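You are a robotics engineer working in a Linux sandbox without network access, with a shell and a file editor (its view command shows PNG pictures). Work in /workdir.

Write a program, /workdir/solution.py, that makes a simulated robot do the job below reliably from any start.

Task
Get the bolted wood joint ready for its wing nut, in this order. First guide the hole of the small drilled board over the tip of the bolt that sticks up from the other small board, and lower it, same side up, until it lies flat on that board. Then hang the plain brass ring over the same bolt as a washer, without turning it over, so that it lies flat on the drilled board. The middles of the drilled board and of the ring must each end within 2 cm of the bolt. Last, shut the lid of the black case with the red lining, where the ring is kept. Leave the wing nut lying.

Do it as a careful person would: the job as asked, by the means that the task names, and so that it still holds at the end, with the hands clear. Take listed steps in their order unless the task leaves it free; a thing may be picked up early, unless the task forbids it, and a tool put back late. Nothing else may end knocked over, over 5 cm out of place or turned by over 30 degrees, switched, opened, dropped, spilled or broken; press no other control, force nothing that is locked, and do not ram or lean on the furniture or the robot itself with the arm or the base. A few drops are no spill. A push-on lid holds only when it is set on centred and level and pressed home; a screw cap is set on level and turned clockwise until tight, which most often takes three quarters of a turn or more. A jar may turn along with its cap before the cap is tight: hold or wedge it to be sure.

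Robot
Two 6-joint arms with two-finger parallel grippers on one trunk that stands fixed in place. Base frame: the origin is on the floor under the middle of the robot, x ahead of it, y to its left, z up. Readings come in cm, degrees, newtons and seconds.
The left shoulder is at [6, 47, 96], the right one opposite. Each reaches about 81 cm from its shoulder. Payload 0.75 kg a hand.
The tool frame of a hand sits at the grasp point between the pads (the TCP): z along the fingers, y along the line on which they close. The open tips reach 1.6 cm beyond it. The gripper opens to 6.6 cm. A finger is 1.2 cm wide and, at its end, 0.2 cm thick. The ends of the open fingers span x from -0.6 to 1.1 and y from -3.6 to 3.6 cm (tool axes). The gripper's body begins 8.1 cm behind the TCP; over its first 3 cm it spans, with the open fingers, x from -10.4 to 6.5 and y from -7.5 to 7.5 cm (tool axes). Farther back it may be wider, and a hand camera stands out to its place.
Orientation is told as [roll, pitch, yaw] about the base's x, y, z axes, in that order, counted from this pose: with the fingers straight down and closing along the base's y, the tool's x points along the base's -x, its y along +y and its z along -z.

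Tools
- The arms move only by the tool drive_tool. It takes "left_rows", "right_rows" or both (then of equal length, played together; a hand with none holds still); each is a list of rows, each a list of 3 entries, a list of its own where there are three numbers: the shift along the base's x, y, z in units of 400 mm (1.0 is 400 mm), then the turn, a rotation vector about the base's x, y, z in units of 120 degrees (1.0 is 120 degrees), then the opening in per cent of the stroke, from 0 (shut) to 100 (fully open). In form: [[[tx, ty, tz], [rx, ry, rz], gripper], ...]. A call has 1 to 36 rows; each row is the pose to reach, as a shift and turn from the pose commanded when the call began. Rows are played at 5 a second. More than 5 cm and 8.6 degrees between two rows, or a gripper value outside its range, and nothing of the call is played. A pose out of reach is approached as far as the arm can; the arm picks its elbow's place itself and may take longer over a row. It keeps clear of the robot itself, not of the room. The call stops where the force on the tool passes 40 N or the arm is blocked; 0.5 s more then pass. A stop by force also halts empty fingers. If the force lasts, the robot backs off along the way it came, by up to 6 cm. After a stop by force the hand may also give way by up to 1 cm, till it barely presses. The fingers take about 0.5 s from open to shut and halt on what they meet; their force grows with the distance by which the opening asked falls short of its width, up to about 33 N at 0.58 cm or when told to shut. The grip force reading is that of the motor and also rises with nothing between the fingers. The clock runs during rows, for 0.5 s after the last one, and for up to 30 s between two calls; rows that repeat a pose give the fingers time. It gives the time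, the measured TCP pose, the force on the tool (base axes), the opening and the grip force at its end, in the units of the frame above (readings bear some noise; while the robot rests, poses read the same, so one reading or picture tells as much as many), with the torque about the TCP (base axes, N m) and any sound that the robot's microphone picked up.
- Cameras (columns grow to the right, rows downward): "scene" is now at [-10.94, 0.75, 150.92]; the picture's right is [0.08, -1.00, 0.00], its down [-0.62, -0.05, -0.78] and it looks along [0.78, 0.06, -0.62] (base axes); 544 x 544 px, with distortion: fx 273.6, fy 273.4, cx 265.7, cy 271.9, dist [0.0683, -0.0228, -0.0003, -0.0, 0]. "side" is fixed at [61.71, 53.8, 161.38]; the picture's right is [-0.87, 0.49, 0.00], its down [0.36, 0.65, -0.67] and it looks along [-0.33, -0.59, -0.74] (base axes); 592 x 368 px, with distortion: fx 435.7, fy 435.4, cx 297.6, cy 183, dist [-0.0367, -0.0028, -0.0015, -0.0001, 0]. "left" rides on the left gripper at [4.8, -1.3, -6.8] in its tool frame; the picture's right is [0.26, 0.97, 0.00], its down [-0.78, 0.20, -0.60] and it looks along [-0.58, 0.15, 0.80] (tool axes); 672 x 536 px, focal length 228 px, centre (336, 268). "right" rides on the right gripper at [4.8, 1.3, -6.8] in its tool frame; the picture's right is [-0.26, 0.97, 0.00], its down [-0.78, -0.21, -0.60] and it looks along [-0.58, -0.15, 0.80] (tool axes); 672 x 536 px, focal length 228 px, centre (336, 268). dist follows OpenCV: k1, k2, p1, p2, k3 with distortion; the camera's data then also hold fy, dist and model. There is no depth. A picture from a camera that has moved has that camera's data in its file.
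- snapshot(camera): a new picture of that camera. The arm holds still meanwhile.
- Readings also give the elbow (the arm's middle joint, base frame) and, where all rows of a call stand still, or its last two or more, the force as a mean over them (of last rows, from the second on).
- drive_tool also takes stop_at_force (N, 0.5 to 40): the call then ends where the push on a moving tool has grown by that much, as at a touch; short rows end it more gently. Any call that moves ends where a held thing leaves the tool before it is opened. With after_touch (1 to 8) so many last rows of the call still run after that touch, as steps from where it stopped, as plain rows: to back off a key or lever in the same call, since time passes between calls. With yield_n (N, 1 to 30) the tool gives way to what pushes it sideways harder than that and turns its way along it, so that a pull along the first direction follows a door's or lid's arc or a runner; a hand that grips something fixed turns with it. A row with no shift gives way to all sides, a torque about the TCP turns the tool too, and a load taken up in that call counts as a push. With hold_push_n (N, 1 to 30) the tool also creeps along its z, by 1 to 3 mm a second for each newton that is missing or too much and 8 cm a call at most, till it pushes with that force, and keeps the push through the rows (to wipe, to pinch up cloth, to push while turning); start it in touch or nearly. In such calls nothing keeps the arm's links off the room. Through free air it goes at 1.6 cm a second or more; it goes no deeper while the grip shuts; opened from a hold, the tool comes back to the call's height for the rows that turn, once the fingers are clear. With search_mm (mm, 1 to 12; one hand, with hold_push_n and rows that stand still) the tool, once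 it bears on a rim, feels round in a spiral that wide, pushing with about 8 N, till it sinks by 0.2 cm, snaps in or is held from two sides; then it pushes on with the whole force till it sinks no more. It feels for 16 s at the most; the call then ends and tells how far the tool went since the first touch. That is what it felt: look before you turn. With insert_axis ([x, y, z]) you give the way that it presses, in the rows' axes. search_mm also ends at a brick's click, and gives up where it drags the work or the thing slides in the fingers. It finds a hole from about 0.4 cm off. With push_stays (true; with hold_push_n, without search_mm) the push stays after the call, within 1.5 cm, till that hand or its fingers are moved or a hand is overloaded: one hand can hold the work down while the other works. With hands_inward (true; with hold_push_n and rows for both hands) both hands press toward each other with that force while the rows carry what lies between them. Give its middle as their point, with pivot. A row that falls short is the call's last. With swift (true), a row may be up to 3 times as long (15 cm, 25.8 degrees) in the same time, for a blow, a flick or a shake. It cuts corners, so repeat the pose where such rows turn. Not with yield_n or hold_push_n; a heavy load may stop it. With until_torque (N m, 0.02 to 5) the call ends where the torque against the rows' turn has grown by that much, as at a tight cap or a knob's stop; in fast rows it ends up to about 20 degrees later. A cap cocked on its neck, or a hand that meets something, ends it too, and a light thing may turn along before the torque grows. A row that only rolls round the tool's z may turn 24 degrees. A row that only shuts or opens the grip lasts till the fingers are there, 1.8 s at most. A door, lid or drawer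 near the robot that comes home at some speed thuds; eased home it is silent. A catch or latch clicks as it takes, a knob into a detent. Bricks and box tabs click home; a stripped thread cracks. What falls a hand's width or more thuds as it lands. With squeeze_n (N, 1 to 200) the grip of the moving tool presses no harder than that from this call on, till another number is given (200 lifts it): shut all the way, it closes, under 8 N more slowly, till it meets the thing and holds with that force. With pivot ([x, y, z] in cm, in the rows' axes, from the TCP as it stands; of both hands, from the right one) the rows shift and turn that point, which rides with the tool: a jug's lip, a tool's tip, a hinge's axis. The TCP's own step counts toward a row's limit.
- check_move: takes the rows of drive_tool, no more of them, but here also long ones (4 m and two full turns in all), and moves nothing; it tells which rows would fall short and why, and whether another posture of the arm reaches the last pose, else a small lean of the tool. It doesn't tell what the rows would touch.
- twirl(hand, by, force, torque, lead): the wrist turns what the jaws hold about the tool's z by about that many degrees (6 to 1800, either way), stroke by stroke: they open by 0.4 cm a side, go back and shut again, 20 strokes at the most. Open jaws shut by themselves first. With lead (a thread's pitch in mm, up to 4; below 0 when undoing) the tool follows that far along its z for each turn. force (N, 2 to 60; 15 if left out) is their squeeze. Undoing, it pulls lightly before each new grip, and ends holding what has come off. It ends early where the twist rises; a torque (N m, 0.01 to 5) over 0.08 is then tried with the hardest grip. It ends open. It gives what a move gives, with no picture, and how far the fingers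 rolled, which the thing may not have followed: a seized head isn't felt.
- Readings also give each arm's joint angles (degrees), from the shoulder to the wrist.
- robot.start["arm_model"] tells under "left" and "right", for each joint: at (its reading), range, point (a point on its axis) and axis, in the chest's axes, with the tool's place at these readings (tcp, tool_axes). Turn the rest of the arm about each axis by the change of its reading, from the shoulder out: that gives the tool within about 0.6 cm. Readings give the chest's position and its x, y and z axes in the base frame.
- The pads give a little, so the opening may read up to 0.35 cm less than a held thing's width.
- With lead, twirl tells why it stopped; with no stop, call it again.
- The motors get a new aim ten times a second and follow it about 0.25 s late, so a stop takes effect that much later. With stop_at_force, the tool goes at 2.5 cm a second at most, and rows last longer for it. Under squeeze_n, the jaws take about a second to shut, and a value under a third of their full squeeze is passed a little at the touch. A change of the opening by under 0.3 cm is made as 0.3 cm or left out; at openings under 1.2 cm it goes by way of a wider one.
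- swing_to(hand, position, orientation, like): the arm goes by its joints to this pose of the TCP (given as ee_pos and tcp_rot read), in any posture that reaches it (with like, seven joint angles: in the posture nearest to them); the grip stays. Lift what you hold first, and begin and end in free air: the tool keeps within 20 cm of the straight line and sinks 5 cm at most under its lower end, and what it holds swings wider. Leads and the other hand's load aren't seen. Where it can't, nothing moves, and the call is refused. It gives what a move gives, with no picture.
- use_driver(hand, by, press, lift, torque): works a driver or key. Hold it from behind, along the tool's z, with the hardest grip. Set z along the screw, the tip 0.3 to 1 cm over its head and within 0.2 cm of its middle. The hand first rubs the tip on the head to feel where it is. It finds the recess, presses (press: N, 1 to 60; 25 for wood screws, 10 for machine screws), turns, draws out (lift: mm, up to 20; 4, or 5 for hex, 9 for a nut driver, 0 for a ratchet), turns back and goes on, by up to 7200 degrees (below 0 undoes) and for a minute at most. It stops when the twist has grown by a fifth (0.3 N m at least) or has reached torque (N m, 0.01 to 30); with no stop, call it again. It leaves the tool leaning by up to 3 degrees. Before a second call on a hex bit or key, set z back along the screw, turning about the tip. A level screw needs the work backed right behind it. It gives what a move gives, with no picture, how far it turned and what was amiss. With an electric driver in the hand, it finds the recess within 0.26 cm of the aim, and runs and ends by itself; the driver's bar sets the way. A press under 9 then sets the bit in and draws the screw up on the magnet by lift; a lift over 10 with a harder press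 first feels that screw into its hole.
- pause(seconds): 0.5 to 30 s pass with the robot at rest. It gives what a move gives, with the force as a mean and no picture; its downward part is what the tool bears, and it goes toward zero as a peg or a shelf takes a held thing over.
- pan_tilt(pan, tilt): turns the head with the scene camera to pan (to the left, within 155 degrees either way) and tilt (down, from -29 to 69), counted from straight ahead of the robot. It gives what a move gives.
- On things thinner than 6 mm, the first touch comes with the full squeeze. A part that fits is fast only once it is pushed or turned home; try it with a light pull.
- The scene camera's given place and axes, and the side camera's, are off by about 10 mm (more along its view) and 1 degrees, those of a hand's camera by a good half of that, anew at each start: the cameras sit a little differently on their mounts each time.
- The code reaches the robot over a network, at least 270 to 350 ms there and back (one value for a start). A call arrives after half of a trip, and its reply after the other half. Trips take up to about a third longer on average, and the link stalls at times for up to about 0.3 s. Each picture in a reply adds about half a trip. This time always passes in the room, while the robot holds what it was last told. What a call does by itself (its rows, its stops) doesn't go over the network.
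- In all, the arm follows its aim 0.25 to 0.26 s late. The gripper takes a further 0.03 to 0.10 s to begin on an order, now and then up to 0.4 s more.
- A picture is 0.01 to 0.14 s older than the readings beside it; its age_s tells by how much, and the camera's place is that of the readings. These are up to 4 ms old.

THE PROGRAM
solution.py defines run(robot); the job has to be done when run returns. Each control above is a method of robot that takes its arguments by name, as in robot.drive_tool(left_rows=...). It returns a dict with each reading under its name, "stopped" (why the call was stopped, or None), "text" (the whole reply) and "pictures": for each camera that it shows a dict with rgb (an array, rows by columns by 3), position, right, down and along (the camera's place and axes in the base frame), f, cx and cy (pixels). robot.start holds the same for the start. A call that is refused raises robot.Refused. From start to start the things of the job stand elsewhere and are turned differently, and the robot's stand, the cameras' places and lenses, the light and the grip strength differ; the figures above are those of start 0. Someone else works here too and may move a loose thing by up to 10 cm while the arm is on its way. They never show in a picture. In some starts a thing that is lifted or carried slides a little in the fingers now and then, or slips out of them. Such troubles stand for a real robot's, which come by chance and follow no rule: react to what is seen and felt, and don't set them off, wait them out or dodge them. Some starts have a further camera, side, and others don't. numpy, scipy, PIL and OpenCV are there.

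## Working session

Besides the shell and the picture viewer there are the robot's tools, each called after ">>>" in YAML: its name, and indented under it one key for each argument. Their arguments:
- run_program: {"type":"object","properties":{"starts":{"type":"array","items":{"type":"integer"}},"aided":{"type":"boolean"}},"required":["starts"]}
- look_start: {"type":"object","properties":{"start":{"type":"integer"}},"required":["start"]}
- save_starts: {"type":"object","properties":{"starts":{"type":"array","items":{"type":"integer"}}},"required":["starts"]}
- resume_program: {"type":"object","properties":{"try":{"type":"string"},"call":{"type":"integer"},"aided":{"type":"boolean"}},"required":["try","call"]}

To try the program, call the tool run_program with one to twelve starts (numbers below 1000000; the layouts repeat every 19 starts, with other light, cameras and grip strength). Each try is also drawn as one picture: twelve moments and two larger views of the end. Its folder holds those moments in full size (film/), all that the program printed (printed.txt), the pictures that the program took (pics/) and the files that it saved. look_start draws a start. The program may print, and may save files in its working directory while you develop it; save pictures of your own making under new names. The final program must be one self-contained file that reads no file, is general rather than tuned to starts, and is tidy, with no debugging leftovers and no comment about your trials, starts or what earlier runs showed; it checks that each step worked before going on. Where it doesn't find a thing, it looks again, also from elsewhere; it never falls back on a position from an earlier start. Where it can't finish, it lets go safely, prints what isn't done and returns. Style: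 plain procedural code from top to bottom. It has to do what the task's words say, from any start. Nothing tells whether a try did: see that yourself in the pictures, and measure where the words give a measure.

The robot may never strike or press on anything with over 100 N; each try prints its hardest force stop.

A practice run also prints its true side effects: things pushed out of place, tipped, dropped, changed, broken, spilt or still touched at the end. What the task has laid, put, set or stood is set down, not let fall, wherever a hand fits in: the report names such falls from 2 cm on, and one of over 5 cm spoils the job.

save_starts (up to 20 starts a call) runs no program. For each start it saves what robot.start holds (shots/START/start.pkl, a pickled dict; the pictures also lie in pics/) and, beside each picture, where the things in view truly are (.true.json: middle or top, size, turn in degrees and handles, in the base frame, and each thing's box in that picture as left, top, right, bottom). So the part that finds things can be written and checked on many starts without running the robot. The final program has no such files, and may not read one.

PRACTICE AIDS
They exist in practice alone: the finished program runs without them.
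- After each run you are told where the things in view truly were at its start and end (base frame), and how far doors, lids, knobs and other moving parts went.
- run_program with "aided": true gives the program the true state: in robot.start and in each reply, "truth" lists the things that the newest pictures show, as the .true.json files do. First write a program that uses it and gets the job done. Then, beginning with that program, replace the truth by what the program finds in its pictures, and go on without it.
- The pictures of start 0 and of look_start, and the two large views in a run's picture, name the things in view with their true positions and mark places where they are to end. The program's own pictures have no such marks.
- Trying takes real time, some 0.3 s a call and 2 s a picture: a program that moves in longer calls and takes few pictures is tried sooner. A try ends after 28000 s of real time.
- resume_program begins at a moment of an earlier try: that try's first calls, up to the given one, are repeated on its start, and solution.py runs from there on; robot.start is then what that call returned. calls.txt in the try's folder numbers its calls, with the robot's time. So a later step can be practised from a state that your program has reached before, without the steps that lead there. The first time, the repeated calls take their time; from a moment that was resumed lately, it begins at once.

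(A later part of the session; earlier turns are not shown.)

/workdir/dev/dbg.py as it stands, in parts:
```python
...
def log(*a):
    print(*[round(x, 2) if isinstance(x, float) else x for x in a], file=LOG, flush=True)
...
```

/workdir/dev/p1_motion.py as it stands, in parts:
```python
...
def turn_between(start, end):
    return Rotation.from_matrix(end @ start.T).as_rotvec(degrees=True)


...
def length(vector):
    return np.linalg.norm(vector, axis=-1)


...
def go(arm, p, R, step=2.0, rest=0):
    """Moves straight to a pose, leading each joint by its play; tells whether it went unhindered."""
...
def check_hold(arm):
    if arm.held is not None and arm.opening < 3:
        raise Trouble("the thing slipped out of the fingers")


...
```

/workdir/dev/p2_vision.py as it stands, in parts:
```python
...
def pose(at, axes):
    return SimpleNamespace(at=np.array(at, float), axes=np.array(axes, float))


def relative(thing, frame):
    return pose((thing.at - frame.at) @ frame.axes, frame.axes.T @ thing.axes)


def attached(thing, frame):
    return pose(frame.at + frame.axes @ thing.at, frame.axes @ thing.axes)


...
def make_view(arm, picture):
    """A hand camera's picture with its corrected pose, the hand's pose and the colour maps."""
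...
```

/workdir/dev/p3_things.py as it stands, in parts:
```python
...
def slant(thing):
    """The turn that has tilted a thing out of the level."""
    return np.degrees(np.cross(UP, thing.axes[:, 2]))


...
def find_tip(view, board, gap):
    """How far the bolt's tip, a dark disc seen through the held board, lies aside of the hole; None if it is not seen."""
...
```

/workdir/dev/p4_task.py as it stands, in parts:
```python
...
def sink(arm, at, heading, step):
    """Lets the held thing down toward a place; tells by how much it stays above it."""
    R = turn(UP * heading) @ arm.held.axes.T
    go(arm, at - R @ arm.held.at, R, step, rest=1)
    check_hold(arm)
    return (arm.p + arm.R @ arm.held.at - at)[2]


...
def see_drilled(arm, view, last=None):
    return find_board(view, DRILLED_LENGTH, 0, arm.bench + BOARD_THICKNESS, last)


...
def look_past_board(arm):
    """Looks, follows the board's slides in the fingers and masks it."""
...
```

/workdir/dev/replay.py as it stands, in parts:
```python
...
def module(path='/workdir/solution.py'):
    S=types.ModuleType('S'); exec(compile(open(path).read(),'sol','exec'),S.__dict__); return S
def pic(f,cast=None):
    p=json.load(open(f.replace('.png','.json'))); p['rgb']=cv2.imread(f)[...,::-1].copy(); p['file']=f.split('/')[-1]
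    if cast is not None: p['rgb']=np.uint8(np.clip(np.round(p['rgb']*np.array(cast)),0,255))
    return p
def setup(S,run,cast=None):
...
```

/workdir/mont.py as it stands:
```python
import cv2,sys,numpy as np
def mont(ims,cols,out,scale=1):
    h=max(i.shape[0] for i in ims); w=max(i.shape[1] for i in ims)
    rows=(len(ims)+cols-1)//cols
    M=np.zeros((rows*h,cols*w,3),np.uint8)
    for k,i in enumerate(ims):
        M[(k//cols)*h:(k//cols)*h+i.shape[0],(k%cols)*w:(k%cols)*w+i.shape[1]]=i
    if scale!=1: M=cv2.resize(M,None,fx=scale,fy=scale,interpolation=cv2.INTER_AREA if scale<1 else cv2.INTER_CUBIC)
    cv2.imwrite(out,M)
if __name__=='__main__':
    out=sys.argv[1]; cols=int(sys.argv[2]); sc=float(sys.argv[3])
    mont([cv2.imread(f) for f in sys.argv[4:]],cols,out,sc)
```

```bash
cd /workdir && sed -n 800,1180p solution.py
```

```text
def see_drilled(arm, view, last=None):
    return find_board(view, DRILLED_LENGTH, 0, arm.bench + BOARD_THICKNESS, last)


def see_propped(arm, view, last=None):
    return find_board(view, DRILLED_LENGTH, 0, arm.bench + 1.75 * BOARD_THICKNESS, last)


def see_bolted(arm, view, last=None):
    return find_board(view, BOLTED_LENGTH, BOLT_HEIGHT, arm.bench + BOARD_THICKNESS, last)


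def see_joint(arm, view, last=None):
    return find_board(view, DRILLED_LENGTH, BOLT_HEIGHT - BOARD_THICKNESS, arm.bench + 2 * BOARD_THICKNESS, last)


def look_past_board(arm):
    """Looks, follows the board's slides in the fingers and masks it."""
    view = look(arm)
    board = fit_board(view, attached(arm.held, view.hand), DRILLED_LENGTH, [1, 0.1, 1, 0.1, 3, 0.1], hole=True)
    if agreement(board) > 0.55:
        arm.held = relative(board, view.hand)
    board = attached(arm.held, view.hand)
    corners = np.array([[a * DRILLED_LENGTH / 2, b * BOARD_WIDTH / 2, 0] for a in (-1, 1) for b in (-1, 1)])
    hide(view, board.at + corners @ board.axes.T)
    return view


def take_board(arm, board, bolted):
    """Grasps the drilled board across its middle, the camera over the hole; gives its pose with the grain of its top."""
    def grasp(board):
        least = least_heading(arm, board.at)
        heading = max(least, (bearing(board.axes[:, 0]) - least + 25) % 180 + least - 25)
        lean = min(lean_for(arm, [board.at, bolted.at]), 40)
        ahead = np.clip((attitude(0, lean, 180) @ arm.lens.at)[0], -0.6, 0.9)
        return attached(pose(-ahead * level(heading), attitude(heading, lean, 180)), pose(board.at, turn(slant(board))))

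    def follow(view, last):
        found = see_drilled(arm, view, last) or see_propped(arm, view, last)
        if found is not None:
            grains.append(grain_of(view, found))
            return found
        hole, contrast = find_mark(view, last.at, 0)
        return last if grains and contrast > 1 and length(hole - last.at) < 0.4 else None

    grains = []
    arm.grip = 100 * (BOARD_WIDTH + 1) / STROKE
    board = close_in(arm, board, grasp, follow, (11, 5, 2.2, 0))
    if length(slant(board)) < 1 and board.at[2] < arm.bench + 1.55 * BOARD_THICKNESS:
        arm.bench = board.at[2] - BOARD_THICKNESS
    take(arm, board, BOARD_WIDTH)
    taken = attached(arm.held, look_past_board(arm).hand)
    taken.grains = grains
    return taken


def turn_over(arm, home):
    """Lays the board where it first lay, lifts it lightly by its far end till it hangs, stands it up and lays it over."""
    heading = bearing(home.axes[:, 0])
    carry(arm, home.at + 8 * UP, heading)
    set_down(arm, home.at, heading)
    end, foot = home.at + 4.8 * level(heading), home.at + 6.8 * level(heading) - BOARD_THICKNESS * UP
    R = attitude(heading, lean_for(arm, [end]), 180)
    travel(arm, end + 4 * UP, R)
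    travel(arm, end, R, step=0.6)
    take(arm, home, BOARD_WIDTH, squeeze=3)
    rise(arm, foot[2] + 14.5, step=1.0)
    travel(arm, foot + 14.5 * UP, attitude(heading, 80, 180))
    for angle in (0, 15, 35, 60, 79):
        spoke = turn(-angle * level(heading + 90)) @ UP
        go(arm, foot + 11.4 * spoke, attitude(heading, 25 + 55 * spoke[2], 180), step=0.8, rest=1)
        check_hold(arm)
    release(arm)


def clear_heading(arm, view, bolted):
    """The heading, within reach, at which the held board has most room beyond the bolt."""
    least = least_heading(arm, bolted.at)
    above = np.r_[bolted.at[:2], arm.p[2]]
    clutter = (~view.wood | (view.gold > 0.12)) * view.open
    spots = np.array([[a, b, 0] for a in np.arange(4, 8.6, 0.25) for b in np.arange(-3.75, 3.8, 0.25)])

    def crowding(heading):
        covered = np.nan_to_num(sample(clutter, project(view, bolted.at + spots @ turn(UP * heading).T)))
        short = length(above - within_reach(arm, above, turn(UP * heading) @ arm.held.axes.T))
        return covered.mean() + 0.001 * abs(heading - least - 15) + short

    return min(least + np.arange(0, 90, 5), key=crowding)


def sight_from_side(arm, thing, see, look_past, height):
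    """Finds a board again from beside it, where the held thing does not hide it; gives it and the view."""
    for shift in ([-2, 13, 0], [-2, 13, 0], [-7, 13, 2], [-7, 7, 7], [-2, 17, 7], [-2, 13, 0]):
        spot = np.r_[thing.at[:2], height] + shift
        carry(arm, spot, max(-10, least_heading(arm, spot)))
        view = look_past(arm)
        found = see(arm, view, thing)
        if found is not None and length(found.at - thing.at) < 3:
            return found, view
        thing = found or thing
    raise Trouble("the bolt was lost from sight")


def hover(arm, tip, gap, heading):
    """Holds the hole this far over the tip's supposed place; gives the tip as seen through it and how far off it is."""
    carry(arm, tip + (BOARD_THICKNESS + gap) * UP, heading, step=2.0 if gap > 1.2 else 0.5)
    view = look_past_board(arm)
    board = attached(arm.held, view.hand)
    mouth = board.at - BOARD_THICKNESS * board.axes[:, 2]
    aside = find_tip(view, board, max(mouth[2] - tip[2], 0))
    return (None, np.inf) if aside is None else (np.r_[(mouth + aside)[:2], tip[2]], length(aside))


def spot_tip(arm, guess, heading):
    """Peers through the hole at and round the tip's supposed place; gives its true place, or None."""
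    sight = turn(UP * heading) @ relative(arm.lens, arm.held).at
    middle = guess + sight * [1, 1, 0] * (BOARD_THICKNESS / 2 + 2.0) / sight[2]
    for shift in [0 * UP] + [0.8 * level(heading + angle) for angle in (90, 180, 270, 0)]:
        tip, _ = hover(arm, middle + shift, 2.0, heading)
        if tip is not None:
            return tip
    return None


def thread(arm, guess, heading):
    """Lines the hole up with the bolt's tip on the way down and sinks it on; gives the tip's place, or None."""
    for _ in range(12):
        tip = spot_tip(arm, guess, heading)
        if tip is None:
            return None
        for gap in (1.1, 0.85, 0.65, 0.5):
            guess = tip
            tip, off = hover(arm, guess, gap, heading)
            if tip is None or off < 0.15:
                break
        if off < 0.15 and all(sink(arm, tip + (BOARD_THICKNESS - depth) * UP, heading, 0.25) < 0.45 for depth in (0.7, 1.5)):
            return tip
    raise Trouble("the hole did not go over the bolt")


def mount_board(arm, scene):
    """Puts the drilled board over the bolt."""
    scene.bolted = scene.bolted or search(arm, lambda view: see_bolted(arm, view), "the board with the bolt")
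    scene.drilled = scene.drilled or search(arm, lambda view: see_drilled(arm, view), "the drilled board")
    taken = take_board(arm, scene.drilled, scene.bolted)
    scene.home = scene.home or taken
    top = arm.bench + BOARD_THICKNESS
    height = top + BOLT_HEIGHT + BOARD_THICKNESS + 2.1
    rise(arm, height)
    if not same_face(scene.home.grains, taken.grains):
        turn_over(arm, scene.home)
        raise Trouble("the drilled board had fallen on its other face")
    for _ in range(4):
        last, scene.bolted = scene.bolted, None
        scene.bolted, view = sight_from_side(arm, last, see_bolted, look_past_board, height)
        heading = clear_heading(arm, view, scene.bolted)
        tip = thread(arm, np.r_[scene.bolted.mark[:2], top + BOLT_HEIGHT], heading)
        if tip is not None:
            scene.joint = pose(np.r_[tip[:2], top + BOARD_THICKNESS], turn(UP * heading))
            return set_down(arm, scene.joint.at, heading)
        rise(arm, height)
    raise Trouble("the bolt did not show through the hole")


def step_back(arm, joint, swing, back):
    """Takes the empty hand to where it sees the joint and its bolt at a slant."""
    heading = least_heading(arm, joint.at) + swing
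    travel(arm, joint.at - back * level(heading) + 9 * UP, attitude(heading, LEAN, 180))


def check_board(arm, scene):
    """Finds the drilled board and checks from close by that it lies on the other one with the bolt through it."""
    def see_anywhere(view):
        return see_drilled(arm, view) or see_joint(arm, view, scene.joint) or see_propped(arm, view)

    scene.drilled = None
    for standpoint in STANDPOINTS:
        if scene.joint is not None:
            step_back(arm, scene.joint, *standpoint)
        board = search(arm, see_anywhere, "the drilled board")
        if not board.bolt:
            scene.drilled = board
            break
        scene.joint = board
        if length(board.at - arm.p) < 14:
            return
    raise Trouble("the drilled board is not on the bolt")


# ---------------------------------------------------------------- the ring

def sight_case(arm):
    """Finds the open case and leaves the hand over its near corner; gives the case and the view."""
    height = arm.bench + CASE_HEIGHT
    rise(arm, arm.bench + 18)
    red = search(arm, lambda view: lining_seen(view, height), "the case")
    for back, up in ((13, 13), (13, 13), (17, 15), (11, 17)):
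        spot = red - back * level(least_heading(arm, red) + 4) + up * UP
        aim = spot + 7 * level(least_heading(arm, red))
        R = attitude(least_heading(arm, aim), min(lean_for(arm, [aim]), 42), 180)
        travel(arm, within_reach(arm, spot, R), R)
        view = look(arm)
        case = find_case(view, height)
        if case is not None:
            return case, view
        again = lining_seen(view, height)
        red = red if again is None else again
    raise Trouble("the case was not found")


def take_ring(arm, ring, joint, swing):
    """Grasps the ring across its outside with the fingertips, the hand swung this far round it."""
    def grasp(ring):
        heading = least_heading(arm, ring.at) + swing
        R = attitude(heading, lean_for(arm, [ring.at, joint.at]), 180)
        return pose(ring.at - 0.18 * level(heading) - 0.5 * UP - R @ finger_corners(0, 0, 0)[2], R)

    ring = close_in(arm, ring, grasp, lambda view, last: find_ring(view, [last.at[2]], last), (4.5, 1.8, 0))
    take(arm, pose(ring.at, np.eye(3)), 2 * RING_RADIUS)


def look_past_ring(arm):
    """Looks, follows the ring's slides in the fingers and masks it."""
    view = look(arm)
    ring = fit_ring(view, attached(arm.held, view.hand), [1, 0.1, 1, 0.1, 3, 0.01])
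    if ring.match[0] > 0.6:
        arm.held.at = relative(ring, view.hand).at
    hide(view, attached(arm.held, view.hand).at + circle(RING_RADIUS, 0, 16)[:, 0])
    return view


def sight_joint(arm, joint):
    """Finds the joint again with the ring in hand: by its outline from above, or else by its bolt from the side."""
    carry(arm, joint.at + 4.5 * UP, least_heading(arm, joint.at) + 5)
    found = fit_board(look_past_ring(arm), joint, DRILLED_LENGTH)
    if agreement(found) > 0.6:
        return found
    return sight_from_side(arm, joint, see_joint, look_past_ring, joint.at[2] + 6)[0]


def hang_ring(arm, scene):
    """Takes the ring, a fallen one from another side each time, and lays it round the bolt."""
    scene.case, view = sight_case(arm)
    ring, swing = find_ring(view, [scene.case.at[2] + RING_THICKNESS / 2]), 0
    if ring is None:
        ring = search(arm, lambda view: find_ring(view, arm.bench + RING_THICKNESS / 2 + np.array([0, 1.9, 3.8, 5])), "the ring")
    if ring.at[2] < scene.case.at[2] - RING_THICKNESS / 2:
        swing, scene.swing = scene.swing, (scene.swing + 25) % 75
    take_ring(arm, ring, scene.joint, swing)
    rise(arm, max(arm.p[2] + 3, arm.bench + 9), step=0.8)
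    scene.joint = sight_joint(arm, scene.joint)
    heading = least_heading(arm, scene.joint.at) + 5
    carry(arm, scene.joint.at + 4 * UP, heading)
    set_down(arm, scene.joint.at + RING_THICKNESS / 2 * UP, heading)


def check_ring(arm, scene):
    """Checks that the ring lies flat on the drilled board, round the bolt."""
    place = pose(scene.joint.at + RING_THICKNESS / 2 * UP, np.eye(3))
    for standpoint in STANDPOINTS:
        step_back(arm, scene.joint, *standpoint)
        ring = find_ring(look(arm), [place.at[2]], place)
        if ring is not None and length((ring.at - place.at)[:2]) < RING_BORE and abs(ring.at[2] - place.at[2]) < 0.9:
            return
    raise Trouble("the ring is not round the bolt")


# ---------------------------------------------------------------- the lid

def watch_case(arm, case):
    """Takes the hand to the side of the case, out of the other hand's way, and looks at it."""
    rise(arm, arm.bench + 18)
    travel(arm, np.r_[case.at[:2] + [-8, 30], arm.bench + 20], attitude(-28, 45, 180))
    return look(arm)


def on_lid(case, angle, along, out):
    """A point of the lid, opened by this angle: so far along from the hinge and so far out from its rim."""
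    back = level(bearing(case.axes[:, 1] * np.sign(case.axes[:, 1] @ case.at)))
    aside = np.cross(UP, back)
    return case.at + LID_LENGTH / 2 * back + aside + turn(aside * angle) @ (out * UP - along * back)


def turn_to_lid(arm, case):
    """Takes the hand high in front of the case, its fingers set to close across the lid; gives the tool's axes."""
    hinge = on_lid(case, 0, 0, 0)
    back = hinge - on_lid(case, 0, 1, 0)
    down = attitude(bearing(hinge + 8 * back - arm.shoulder), 33)[:, 2]
    far = np.cross(down, np.cross(UP, back))
    far /= length(far)
    R = np.c_[np.cross(down, far), -far, down]
    rise(arm, hinge[2] + 20)
    travel(arm, hinge - 20 * back + 4 * np.cross(UP, back) + 27 * UP, R)
    return R


def sight_rim(arm, case):
    """Finds the case with this hand's own camera, and from its level rim how the hand is really turned."""
    heading = bearing(turn_to_lid(arm, case)[:, 2]) - 5
    for along, out in ((17.5, 15), (20, 18), (15, 19)):
        travel(arm, on_lid(case, 0, along, out), attitude(heading, 33, 180))
        picture, found = snapshot(arm), case
        for _ in range(2):
            found = found and find_case(make_view(arm, picture), case.at[2], found)
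            if found is not None:
                arm.skew = turn(-slant(found)) @ arm.skew
        if found is not None:
            return pose(np.r_[found.at[:2], (found.at[2] + case.at[2]) / 2], turn(UP * bearing(found.axes[:, 0])))
    raise Trouble("the case was not found")


def straddle_lid(arm, case, R):
    """Sinks the open fingers over the lid's edge, and tries farther or nearer where one of them lands on it."""
    back = on_lid(case, 0, 0, 0) - on_lid(case, 0, 1, 0)
    start = on_lid(case, LID_OPEN, LID_LENGTH, LID_DEPTH) + 2 * back - 2 * UP - 1.6 * R[:, 2] + STROKE / 2 * R[:, 1]
    for shift in (0, 1.5, -1.5, 3):
        travel(arm, start + shift * back + 6 * UP, R)
        go(arm, start + shift * back, R, step=0.6, rest=1)
        if arm.p[2] < start[2] + 1.2:
            return pose(case.at + shift * back, case.axes)
        rise(arm, start[2] + 6)
    raise Trouble("the fingers did not go over the lid")


def ease_down(arm, case, R):
    """Tips the lid with the far finger and lets it down on the near one."""
    back, down, far = on_lid(case, 0, 0, 0) - on_lid(case, 0, 1, 0), R[:, 2], -R[:, 1]
    for angle in (95, 82, 70):
        go(arm, on_lid(case, angle, LID_LENGTH, LID_DEPTH) + 1.2 * down - STROKE / 2 * far, R, step=1.0)
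    for angle in (45, 30, 15):
        go(arm, on_lid(case, angle, LID_LENGTH, 0) + 0.4 * down + STROKE / 2 * far, R, step=1.0)
    go(arm, arm.p - 3.5 * back - 0.5 * UP, R, step=0.4)
    travel(arm, arm.p + 4 * UP, R)


def press_home(arm, case):
    """Presses on the lid's front with shut fingers, harder and harder, till its catch clicks."""
    arm.grip = 0
    R = attitude(bearing(case.at - arm.shoulder), 10)
    travel(arm, on_lid(case, 0, LID_LENGTH - 1.8, LID_DEPTH + 2.5) - 1.6 * R[:, 2], R)
    for shift in [1.5] + [0.6] * 18:
        if "click" in arm.heard or not push(arm, -shift * UP):
            break
    push(arm, 14 * UP, 12)


def shut_lid(arm, scene):
    """Shuts the lid with this hand while the left one watches."""
    view = watch_case(scene.left, scene.case)
    if not scene.lowered or stands_open(view, scene.case):
        arm.grip = 100
        scene.case = sight_rim(arm, scene.case)
        R = turn_to_lid(arm, scene.case)
        scene.case = straddle_lid(arm, scene.case, R)
        ease_down(arm, scene.case, R)
        scene.lowered = True
        if stands_open(look(scene.left), scene.case):
            raise Trouble("the lid did not come down")
    press_home(arm, scene.case)


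def check_lid(arm, scene):
    """Checks that the catch has clicked and that no lining shows."""
    if "click" not in arm.heard or stands_open(look(scene.left), scene.case):
        raise Trouble("the lid is not shut")


def run(robot):
    left, right = make_arm(robot, "left"), make_arm(robot, "right")
    scene = SimpleNamespace(left=left, right=right, drilled=None, home=None, bolted=None, joint=None, case=None,
                            swing=0, lowered=False)
    steps = [("putting the drilled board on the bolt", mount_board, check_board, left),
             ("hanging the ring on the bolt", hang_ring, check_ring, left),
             ("shutting the lid", shut_lid, check_lid, right)]
    if works(set_up, left, scene):
        while steps and achieve(*steps[0][1:], scene):
            steps.pop(0)
    if steps:
        print("Not done:", ", ".join(step[0] for step in steps))
```

View /workdir/runs/048_start144/film.png

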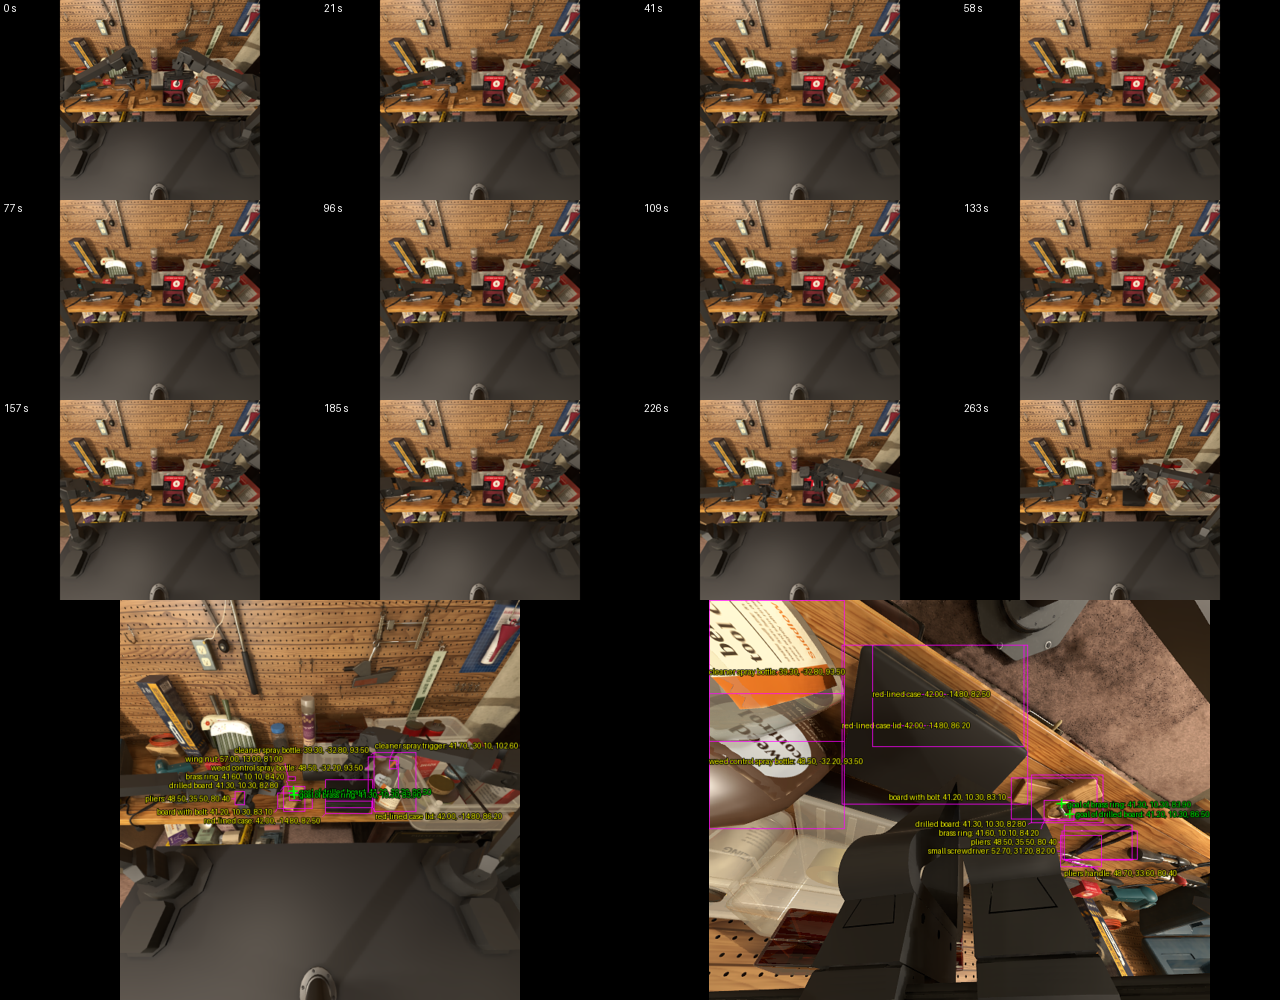

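```bash
cd /workdir && ls dev; python - <<'E'
import glob,cv2,numpy as np,json
fs=sorted(glob.glob('runs/048_start144/pics/*_left.png'))
print([f.split('/')[-1][:3] for f in fs])
tiles=[]
for f in fs[9:44]:
    im=cv2.imread(f)
    c=im[100:300,236:436]
    c=cv2.resize(c,(220,220))
    cv2.putText(c,f.split('/')[-1][:3],(3,15),0,0.5,(255,255,255),1)
    tiles.append(c)
while len(tiles)%7: tiles.append(tiles[0]*0)
cv2.imwrite('/tmp/m144.png',np.vstack([np.hstack(tiles[i:i+7]) for i in range(0,len(tiles),7)]))
E
```

```text
an1.py
an2.py
an3.py
ba.py
dbg.py
ed.py
exp1.py
exp10.py
exp11.py
exp12.py
exp13.py
exp2.py
exp3.py
exp4.py
exp5.py
exp6.py
exp7.py
exp8.py
exp9.py
final_028.txt
final_032.txt
final_033.txt
final_039.txt
final_040.txt
final_048.txt
fing.py
lg.sh
lib0.py
off.py
old_p4_012.txt
old_p4_014.txt
old_p4_015.txt
old_p4_018.txt
p1_motion.py
p2_vision.py
p3_things.py
p4_task.py
replay.py
show.py
t1.py
t10.py
t11.py
t12.py
t13.py
t14.py
t2.py
t20.pkl
t20.py
t21.py
t22.py
t23.py
t24.py
t25.py
t26.py
t27.py
t28.py
t29.py
t3.py
t30.py
t31.py
t32.py
t33.pkl
t33.py
t34.py
t35.pkl
t35.py
t36.py
t37.py
t4.py
t40.py
t41.py
t42.py
t43.py
t44.py
t45.py
t46.py
t47.py
t48.py
t49.py
t5.py
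t50.py
t6.py
t7.py
t8.py
t9.py
tr.sh
vis0.py
['000', '008', '010', '014', '017', '021', '023', '028', '031', '033', '035', '038', '043', '047', '049', '051', '054', '057', '060', '063', '066', '068', '070', '073', '075', '077', '082', '084', '090', '092', '094', '099', '101', '106', '108', '112', '114', '119', '121', '126', '128', '130', '132', '142', '145', '148', '150', '153', '155', '161', '169', '172', '192', '200']
```

View /tmp/m144.png

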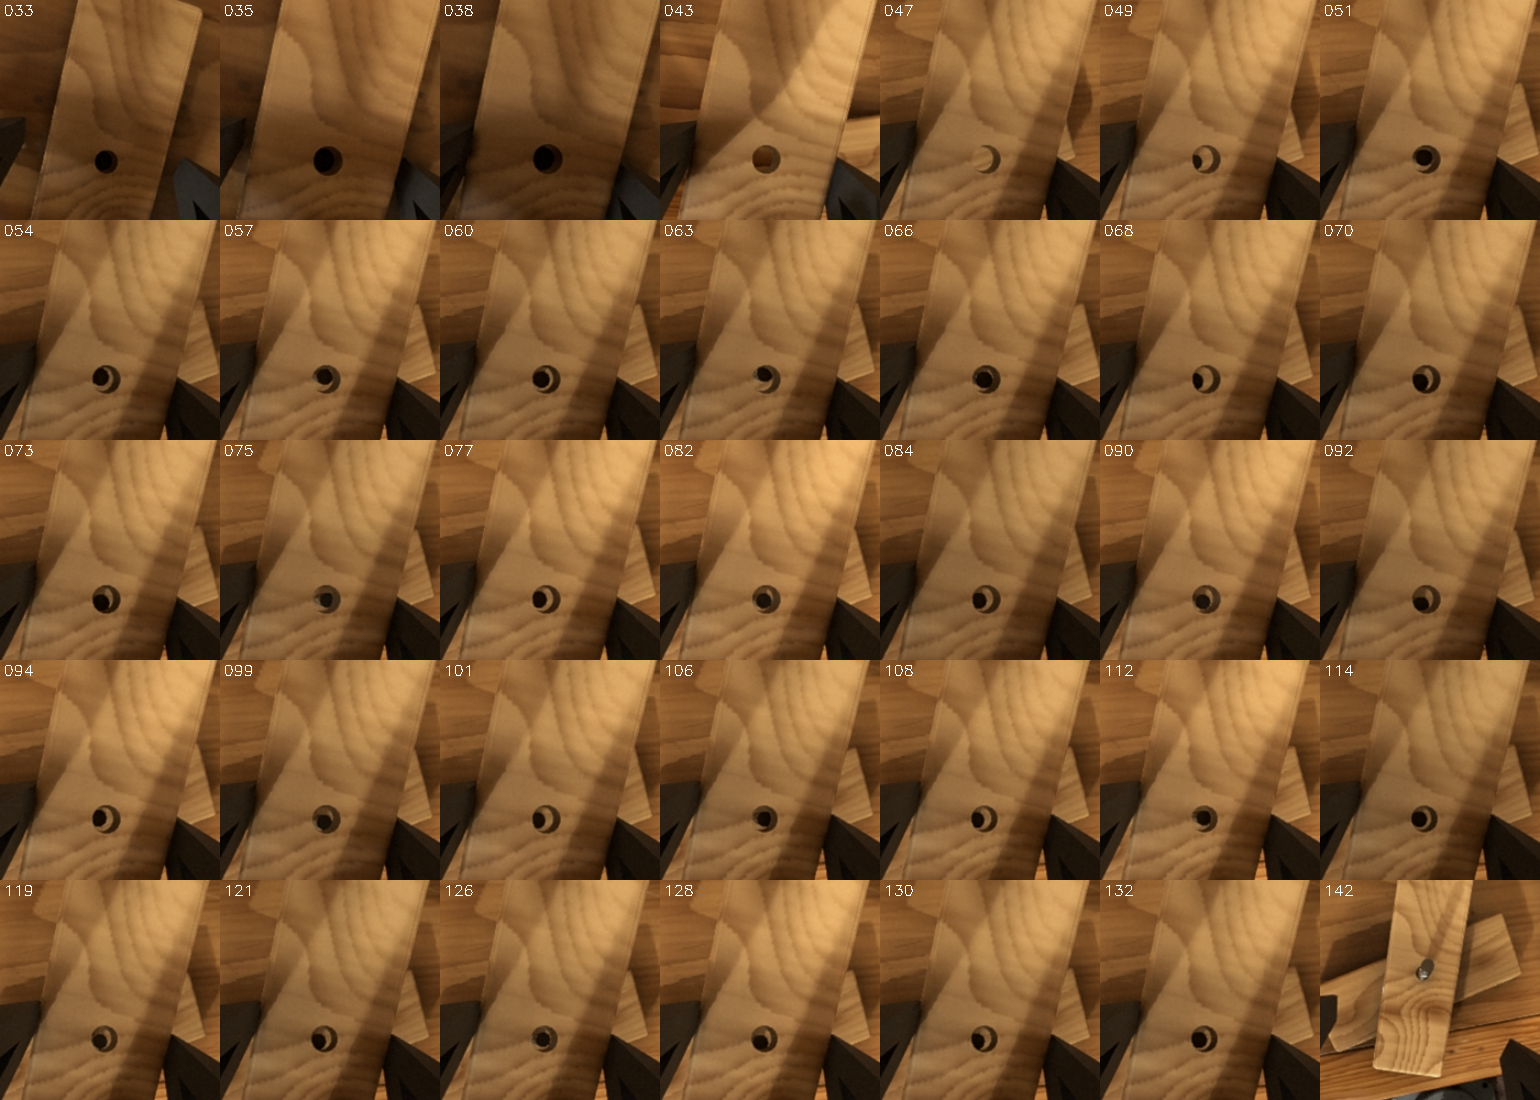

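```bash
cd /workdir && cat dev/replay.py; cat dev/tr.sh dev/lg.sh final.sh; cat runs/048_start144/pics/075_left.json; ls; cat dev/t50.py | head -60
```

```text
"""replays the left camera's pictures of an unaided run through a solution file"""
import sys,glob,json,pickle,types,cv2,numpy as np
sys.path[:0]=['/workdir','/workdir/dev']
from mont import mont
np.set_printoptions(precision=2,suppress=True,linewidth=200)
def module(path='/workdir/solution.py'):
    S=types.ModuleType('S'); exec(compile(open(path).read(),'sol','exec'),S.__dict__); return S
def pic(f,cast=None):
    p=json.load(open(f.replace('.png','.json'))); p['rgb']=cv2.imread(f)[...,::-1].copy(); p['file']=f.split('/')[-1]
    if cast is not None: p['rgb']=np.uint8(np.clip(np.round(p['rgb']*np.array(cast)),0,255))
    return p
def setup(S,run,cast=None):
    n=int(run.split('start')[1]); st=pickle.load(open(f'/workdir/shots/{n if n in (118,119) else n%19}/start.pkl','rb'))
    arm=S.make_arm(types.SimpleNamespace(start=st),'left')
    arm.eye=arm.lens=S.relative(S.camera_pose(st['pictures']['left']),S.pose(arm.p,arm.R))
    P=[pic(f,cast) for f in sorted(glob.glob(f'/workdir/runs/{run}/pics/*_left.png'))[1:24]]
    if hasattr(S,'white_balance'): arm.gain=S.white_balance(P[0])
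    S.find_lens(arm,[S.make_view(arm,p) for p in P[1:4]])
    for _ in range(2): S.find_skew(arm,[S.make_view(arm,p) for p in P[1:4]])
    return arm,P
if __name__=='__main__':
    S=module(); arm,P=setup(S,sys.argv[1]); print(arm.bench,arm.lens.at,S.turn_between(np.eye(3),arm.skew))
    for p in P[1:22]:
        v=S.make_view(arm,p); a,b=S.see_drilled(arm,v),S.see_bolted(arm,v)
        print(p['file'],v.hand.at,a and a.at,b and b.at)
#!/bin/bash
cd /workdir/runs
for d in $1_start*; do echo "$d hov $(grep -c '^  hover' $d/log.txt) none $(grep '^  hover' $d/log.txt | grep -c None) close $(grep -c '^  close' $d/log.txt) bolt $(grep -c '^bolt' $d/log.txt) press $(grep -c '^  press' $d/log.txt) $(grep '^skew' $d/log.txt | cut -d')' -f2 | cut -d']' -f1)]"; ../dev/lg.sh $d TROUBLE 900 | sed -E "s/the left hand was stopped: //; s/; the commanded pose is now the measured one//; s/\(the readings are from after the stop\)//; s/'(name|size|box|handles|kind)': ('[^']*'|\[[^]]*\]),? ?//g; s/'//g" | cut -c1-260; done
#!/bin/bash
# lg.sh run [pattern]
awk '/\[pic/{p=$2; next} {print p, $0}' /workdir/runs/$1/log.txt | grep -E "${2:-.}" | cut -c1-${3:-150}
#!/bin/bash
cd /workdir; cat dev/p[0-9]_*.py | grep -v '# DEV$' > solution.py; python3 -m pyflakes solution.py; python3 -c "import ast;ast.parse(open('/workdir/solution.py').read())"; wc -l solution.py
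{"position": [41.14, 11.12, 98.7], "right": [-0.1502, -0.9832, 0.1037], "down": [-0.9824, 0.1603, 0.0968], "along": [-0.1118, -0.0874, -0.9898], "f": 228.5, "cx": 336.0, "cy": 268.0, "age_s": 0.033}build.sh
dev
final.sh
mont.py
pics
runs
shots
solution.py
start0
summ.py
v
zoom.py
from replay import *
for path in ('dev/final_040.txt','dev/final_048.txt'):
    S=module('/workdir/'+path); st=pickle.load(open('/workdir/shots/18/start.pkl','rb'))
    arm=S.make_arm(types.SimpleNamespace(start=st),'left'); rng=np.random.default_rng(0); worst=[]
    def play(arm,commands,**k):
        F=[S.forward(arm,c) for c in [arm.q+arm.slack]+commands]
        worst.append((max(S.length(a[0]-b[0]) for a,b in zip(F,F[1:])),max(S.length(S.turn_between(a[1],b[1])) for a,b in zip(F,F[1:])))); return True
    S.play=play
    for i in range(400):
        arm.q=np.array([65.6,44.3,51.1,-19.8,35.2,-151.1])+rng.normal(0,1.5,6); arm.slack=S.PLAY*rng.choice([-1,1],6)
        try: S.go(arm,np.array([43,-14,90])+rng.normal(0,[1,1,4]),S.attitude(-49,49,180))
        except S.Trouble: pass
    w=np.array(worst); print(path,len(w),'longest row',w.max(0),'over 5 cm',(w[:,0]>5).sum())
```

```bash
cd /workdir/dev && cat > t51.py <<'E'
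from replay import *
S=module()
run=sys.argv[1]
arm,_=setup(S,run)
P=[pic(f) for f in sorted(glob.glob(f'/workdir/runs/{run}/pics/*_left.png'))[1:]]
print(arm.bench,arm.lens.at,S.turn_between(np.eye(3),arm.skew))
k0=int(sys.argv[2]); k1=int(sys.argv[3])
board=None
for p in P:
    n=int(p['file'][:3])
    if n<k0 and n>=14:
        arm.opening=6.0
        v=S.make_view(arm,p); b=S.see_drilled(arm,v,board)
        if b is not None: board=b; hand=v.hand
    elif k0<=n<=k1:
        if arm.held is None:
            across=-hand.axes[:,1]; ahead=np.cross(across,board.axes[:,2]); ahead/=S.length(ahead)
            arm.held=S.relative(S.pose(board.at,np.c_[ahead,across,np.cross(ahead,across)]),hand); arm.held.at[1]=0
            arm.bench=board.at[2]-1.9
        arm.opening=4.9
        S.look=lambda arm: S.make_view(arm,p)
        v=S.look_past_board(arm); b=S.attached(arm.held,v.hand)
        mouth=b.at-1.9*b.axes[:,2]; tz=arm.bench+1.9+4.3
        a=S.find_tip(v,b,max(mouth[2]-tz,0))
        print(n,'mouth',mouth,'gap %.2f'%(mouth[2]-tz),'slant',S.slant(b)[:2],'aside',None if a is None else a[:2],'tip',None if a is None else (mouth+a)[:2],'cam',S.relative(v,b).at)
E
python t51.py 048_start144 38 132
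```

```text
80.10835209055129 [ 4.7  -0.99 -6.9 ] [-1.16  1.28  0.98]
38 mouth [45.87 21.8  79.86] gap -6.19 slant [-0.12  0.53] aside [ 0.02 -0.05] tip [45.89 21.75] cam [-0.16  1.01  8.32]
43 mouth [38.71 23.15 87.53] gap 1.48 slant [ 0.12 -0.34] aside None tip None cam [-0.11  1.01  8.7 ]
47 mouth [40.95  8.91 88.1 ] gap 2.05 slant [-0.23 -0.04] aside None tip None cam [-0.1   1.    8.69]
49 mouth [41.01  9.69 88.38] gap 2.33 slant [-0.1  -0.17] aside [-0.17  0.15] tip [40.84  9.85] cam [-0.11  1.01  8.69]
51 mouth [40.79 10.   87.05] gap 1.00 slant [0.18 0.07] aside [ 0.04 -0.24] tip [40.83  9.76] cam [-0.09  1.01  8.69]
54 mouth [40.77  9.82 86.66] gap 0.61 slant [0.2  0.29] aside [ 0.08 -0.02] tip [40.85  9.8 ] cam [-0.09  1.01  8.69]
57 mouth [40.79 10.11 87.5 ] gap 1.45 slant [0.11 0.21] aside [ 0.07 -0.33] tip [40.86  9.78] cam [-0.1   1.01  8.69]
60 mouth [40.88  9.88 87.03] gap 0.98 slant [0.26 0.29] aside [-0.03 -0.08] tip [40.84  9.79] cam [-0.11  1.01  8.7 ]
63 mouth [40.69 10.16 87.69] gap 1.64 slant [-0.07  0.5 ] aside [ 0.19 -0.39] tip [40.88  9.77] cam [-0.11  1.01  8.69]
66 mouth [40.9   9.98 86.92] gap 0.87 slant [0.52 0.4 ] aside [-0.07 -0.22] tip [40.83  9.76] cam [-0.12  1.01  8.69]
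68 mouth [40.91  9.58 87.02] gap 0.97 slant [-0.13  0.03] aside [-0.1   0.24] tip [40.81  9.82] cam [-0.13  1.01  8.69]
70 mouth [40.96  9.78 86.72] gap 0.67 slant [-0.2   0.09] aside [-0.17  0.05] tip [40.79  9.83] cam [-0.14  1.02  8.69]
73 mouth [40.99  9.79 86.67] gap 0.62 slant [-0.16 -0.02] aside [-0.2   0.01] tip [40.79  9.8 ] cam [-0.14  1.02  8.69]
75 mouth [40.95 10.27 88.13] gap 2.08 slant [ 0.19 -0.22] aside [-0.12 -0.52] tip [40.83  9.75] cam [-0.11  1.02  8.69]
77 mouth [40.86  9.74 87.05] gap 1.00 slant [0.23 0.03] aside [-0.  0.] tip [40.86  9.75] cam [-0.12  1.02  8.69]
82 mouth [41.   10.08 88.03] gap 1.98 slant [0.12 0.22] aside [-0.15 -0.31] tip [40.85  9.77] cam [-0.12  1.02  8.69]
84 mouth [40.91  9.79 87.47] gap 1.42 slant [-0.11 -0.04] aside [-0.09  0.02] tip [40.83  9.82] cam [-0.13  1.02  8.69]
90 mouth [41.05 10.03 88.12] gap 2.07 slant [0.2  0.23] aside [-0.19 -0.24] tip [40.86  9.79] cam [-0.14  1.02  8.69]
92 mouth [41.09  9.84 87.38] gap 1.33 slant [ 0.06 -0.45] aside [-0.31 -0.05] tip [40.78  9.79] cam [-0.15  1.02  8.69]
94 mouth [40.78  9.74 86.92] gap 0.87 slant [-0.06 -0.01] aside [0.06 0.07] tip [40.84  9.8 ] cam [-0.14  1.02  8.69]
99 mouth [41.05 10.12 88.04] gap 1.99 slant [0.19 0.19] aside [-0.23 -0.33] tip [40.82  9.78] cam [-0.14  1.02  8.69]
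101 mouth [40.9   9.72 87.38] gap 1.33 slant [-0.   -0.13] aside [-0.05  0.09] tip [40.84  9.81] cam [-0.14  1.02  8.69]
106 mouth [40.9  10.15 87.43] gap 1.38 slant [ 0.27 -0.  ] aside [-0.07 -0.39] tip [40.84  9.75] cam [-0.14  1.02  9.32]
108 mouth [40.91  9.7  87.15] gap 1.11 slant [ 0.14 -0.04] aside [-0.06  0.1 ] tip [40.85  9.8 ] cam [-0.15  1.02  9.32]
112 mouth [40.88 10.16 87.58] gap 1.53 slant [0.18 0.48] aside [-0.01 -0.37] tip [40.86  9.79] cam [-0.14  1.02  9.32]
114 mouth [40.89  9.82 86.99] gap 0.94 slant [0.42 0.18] aside [-0.03 -0.03] tip [40.86  9.78] cam [-0.16  1.02  9.32]
119 mouth [41.02  9.98 88.13] gap 2.08 slant [0.05 0.2 ] aside [-0.18 -0.15] tip [40.84  9.83] cam [-0.16  1.02  9.32]
121 mouth [41.    9.79 87.3 ] gap 1.25 slant [-0.11 -0.02] aside [-0.15  0.02] tip [40.85  9.81] cam [-0.17  1.02  9.32]
126 mouth [40.97 10.13 88.01] gap 1.96 slant [ 0.1 -0.1] aside [-0.08 -0.33] tip [40.89  9.8 ] cam [-0.16  1.01  9.32]
128 mouth [41.07  9.89 87.27] gap 1.22 slant [-0.02  0.13] aside [-0.25 -0.09] tip [40.82  9.8 ] cam [-0.18  1.01  9.32]
130 mouth [40.95  9.7  86.97] gap 0.92 slant [-0.1   0.02] aside [-0.12  0.11] tip [40.82  9.81] cam [-0.19  1.01  9.32]
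132 mouth [40.9   9.77 86.74] gap 0.69 slant [ 0.26 -0.24] aside [-0.04  0.  ] tip [40.86  9.77] cam [-0.18  1.01  9.32]
```

```bash
cd /workdir && cat build.sh; grep -n 'DEV$' dev/p*_*.py | cut -c1-260; cat summ.py | head -40
```

```text
#!/bin/bash
# development build
cd /workdir; cat dev/p[0-9]_*.py dev/dbg.py ${1:+dev/$1.py} > solution.py; python3 -m pyflakes solution.py 2>/dev/null | head; python3 -c "import ast;ast.parse(open('/workdir/solution.py').read())"
dev/p1_motion.py:146:    MOVES.append((arm.name, path[0], path[-1], arm.slack, slack, arm.q, len(commands), rest, done, sys._getframe(2).f_code.co_name, arm.reply["t"]))  # DEV
dev/p2_vision.py:63:    view.picture = picture  # DEV
dev/p2_vision.py:180:    thing.dbg = pixels, agrees, found  # DEV
dev/p3_things.py:91:            log("    tilted", tilted.at, slant(tilted), tilted.match)  # DEV
dev/p3_things.py:95:        log("    board", long, bolt, board.at, round(board.at[2] - height, 2), board.match, board.shown, float(contrast))  # DEV
dev/p3_things.py:116:    log("  face", float(likeness))  # DEV
dev/p3_things.py:144:    log("    tip", x, face ** 2, wood ** 2, tip ** 2, area)  # DEV
dev/p3_things.py:171:    log("    ring", [(r.at, round(float(r.match[0]), 2), round(float(r.shown[0]), 2)) for r in rings])  # DEV
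dev/p3_things.py:208:        log("    case", case.at, np.array(case.match), np.array(case.shown))  # DEV
dev/p4_task.py:26:    log("skew", turn_between(np.eye(3), left.skew), left.bench, left.lens.at)  # DEV
dev/p4_task.py:70:        log("  close", heights[stage], thing.at, np.degrees(thing.axes[:2, 2]), off)  # DEV
dev/p4_task.py:88:        log("  squeeze", squeeze + more, arm.opening, arm.reply["left_grip_force"])  # DEV
dev/p4_task.py:91:    log("  grip", arm.opening)  # DEV
dev/p4_task.py:119:        log("  lower", above, dev_offset())  # DEV
dev/p4_task.py:121:            look(arm)  # DEV
dev/p4_task.py:153:        look(LEFT[-1])  # DEV
dev/p4_task.py:154:        log("TROUBLE", action.__name__, trouble, arm.reply["t"], arm.p, arm.opening, arm.heard, truth("drilled board"), truth("brass ring"))  # DEV
dev/p4_task.py:191:    log("    held", relative(board, view.hand).at, np.degrees(board.axes[:2, 2]), np.array(board.match))  # DEV
dev/p4_task.py:240:    look(arm); log("  hung", arm.p, truth("drilled board"))  # DEV
dev/p4_task.py:283:    log("  hover", gap, mouth - tip, aside, dev_offset())  # DEV
dev/p4_task.py:330:        log("bolt", scene.bolted.at, scene.bolted.mark, heading)  # DEV
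dev/p4_task.py:393:    log("  ring true", truth("brass ring") and ring.at - truth("brass ring")["centre"], arm.bench - 80)  # DEV
dev/p4_task.py:401:    log("  held ring", relative(ring, view.hand).at - arm.held.at, np.degrees(ring.axes[:2, 2]), ring.match)  # DEV
dev/p4_task.py:412:    log("  joint below", found.at - joint.at, found.match, found.shown)  # DEV
dev/p4_task.py:440:        log("  ring laid", ring and ring.at - place.at)  # DEV
dev/p4_task.py:485:        log("  rim", found and (found.at - case.at, slant(found), found.at - truth("red-lined case")["centre"]), turn_between(np.eye(3), arm.skew))  # DEV
dev/p4_task.py:498:        log("  straddle", shift, arm.p - start)  # DEV
dev/p4_task.py:524:        log("  press", arm.p, arm.reply["right_wrist_force"], arm.heard)  # DEV
dev/p4_task.py:531:    log("  open", stands_open(view, scene.case))  # DEV
dev/p4_task.py:552:    dev_start(robot, left)  # DEV
import json,glob,pickle,sys
for s in range(19):
    T={}
    for f in glob.glob(f'shots/{s}/pics/*.true.json'):
        for t in json.load(open(f))['things']: T[t['name']]=t
    st=pickle.load(open(f'shots/{s}/start.pkl','rb'))
    print('==',s, list(st['pictures']), st['left_ee_pos'],st['right_ee_pos'],st['chest position'],st['head pan, tilt'])
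    for n in ['drilled board','board with bolt','brass ring','buffing pad','red-lined case','red-lined case lid','wing nut']:
        t=T.get(n)
        if t: print('   ',n,{k:v for k,v in t.items() if k not in('name','box','moves')})
    print('    others',[(n,t['centre']) for n,t in T.items() if n not in ['drilled board','board with bolt','brass ring','buffing pad','red-lined case','red-lined case lid','wing nut']])
```

```bash
cd /workdir && cat dev/dbg.py; sed -n 100,122p dev/p4_task.py; python - <<'E'
p='dev/p4_task.py'
s=open(p).read()
old='''    go(arm, at - R @ arm.held.at, R, step, rest=1)
    check_hold(arm)
'''
new='''    go(arm, at - R @ arm.held.at, R, step, rest=1)
    log("  sink", arm.p + arm.R @ arm.held.at - at, arm.reply["left_wrist_force"], arm.reply["stopped"]); SINK_LOOK and look_past_board(arm) if sys._getframe(1).f_code.co_name != "set_down" else 0  # DEV
    check_hold(arm)
'''
assert s.count(old)==1
open(p,'w').write(s.replace(old,new))
open('dev/dbg.py','a').write('\nSINK_LOOK = True\n')
E
./build.sh
```

```text
import pickle, time, sys
PICS = []
MOVES = []
LOG = None
np.set_printoptions(precision=2, suppress=True, linewidth=220, legacy='1.25')
def log(*a):
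    print(*[round(x, 2) if isinstance(x, float) else x for x in a], file=LOG, flush=True)
LEFT = []
def dev_start(robot, left):
    global LOG
    LEFT.append(left)
    LOG = open('log.txt', 'w')
def snapshot(arm):
    r = arm.robot.snapshot(camera=arm.name)
    f = sys._getframe(1)
    while f.f_code.co_name in ('look', 'look_past_board', 'look_past_ring'): f = f.f_back
    p = dict(r['pictures'][arm.name]); p['cam'] = arm.name; p['tag'] = f.f_code.co_name
    p['read'] = {k: v for k, v in r.items() if k != 'pictures'}
    p['last'] = {k: v for k, v in arm.reply.items() if k != 'pictures'}
    p['state'] = {k: getattr(arm, k) for k in ('skew', 'bench', 'lens', 'eye', 'held') if hasattr(arm, k)}
    q = dict(p); q['rgb'] = cv2.imencode('.png', np.asarray(p['rgb']), [cv2.IMWRITE_PNG_COMPRESSION, 1])[1]
    PICS.append(q)
    log(f"  [pic {len(PICS) - 1} {p['tag']}] t={arm.reply['t']}")
    return p
def truth(name):
    for p in PICS[::-1]:
        for t in p['read'].get('truth', []):
            if t['name'] == name:
                return t
def dev_offset():
    a, b = truth('drilled board'), truth('board with bolt')
    return a and b and ('true', np.array(b['centre']) - a['centre'] + [0, 0, 4.05], a['tilt'])
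def dump(robot):
    start = dict(robot.start); start['pictures'] = {k: {a: b for a, b in v.items() if a != 'rgb'} for k, v in start.get('pictures', {}).items()}
    pickle.dump(dict(pics=PICS, start=start, moves=MOVES), open('data.pkl', 'wb'))
    del PICS[:], MOVES[:]
_run = run
def run(robot):
    try:
        _run(robot)
    finally:
        dump(robot)

def carry(arm, at, heading, step=2.0):
    """Brings the held thing, level, to a place and heading."""
    R = turn(UP * heading) @ arm.held.axes.T
    travel(arm, at - R @ arm.held.at, R, step)


def sink(arm, at, heading, step):
    """Lets the held thing down toward a place; tells by how much it stays above it."""
    R = turn(UP * heading) @ arm.held.axes.T
    go(arm, at - R @ arm.held.at, R, step, rest=1)
    check_hold(arm)
    return (arm.p + arm.R @ arm.held.at - at)[2]


def set_down(arm, at, heading):
    """Lowers the held thing till it bears lightly at this place, and lets go of it."""
    for allowed in (0.7, 1.3):
        above = sink(arm, at - 0.4 * UP, heading, 0.4) - 0.4
        log("  lower", above, dev_offset())  # DEV
        if above < allowed:
            look(arm)  # DEV
            return release(arm)
```

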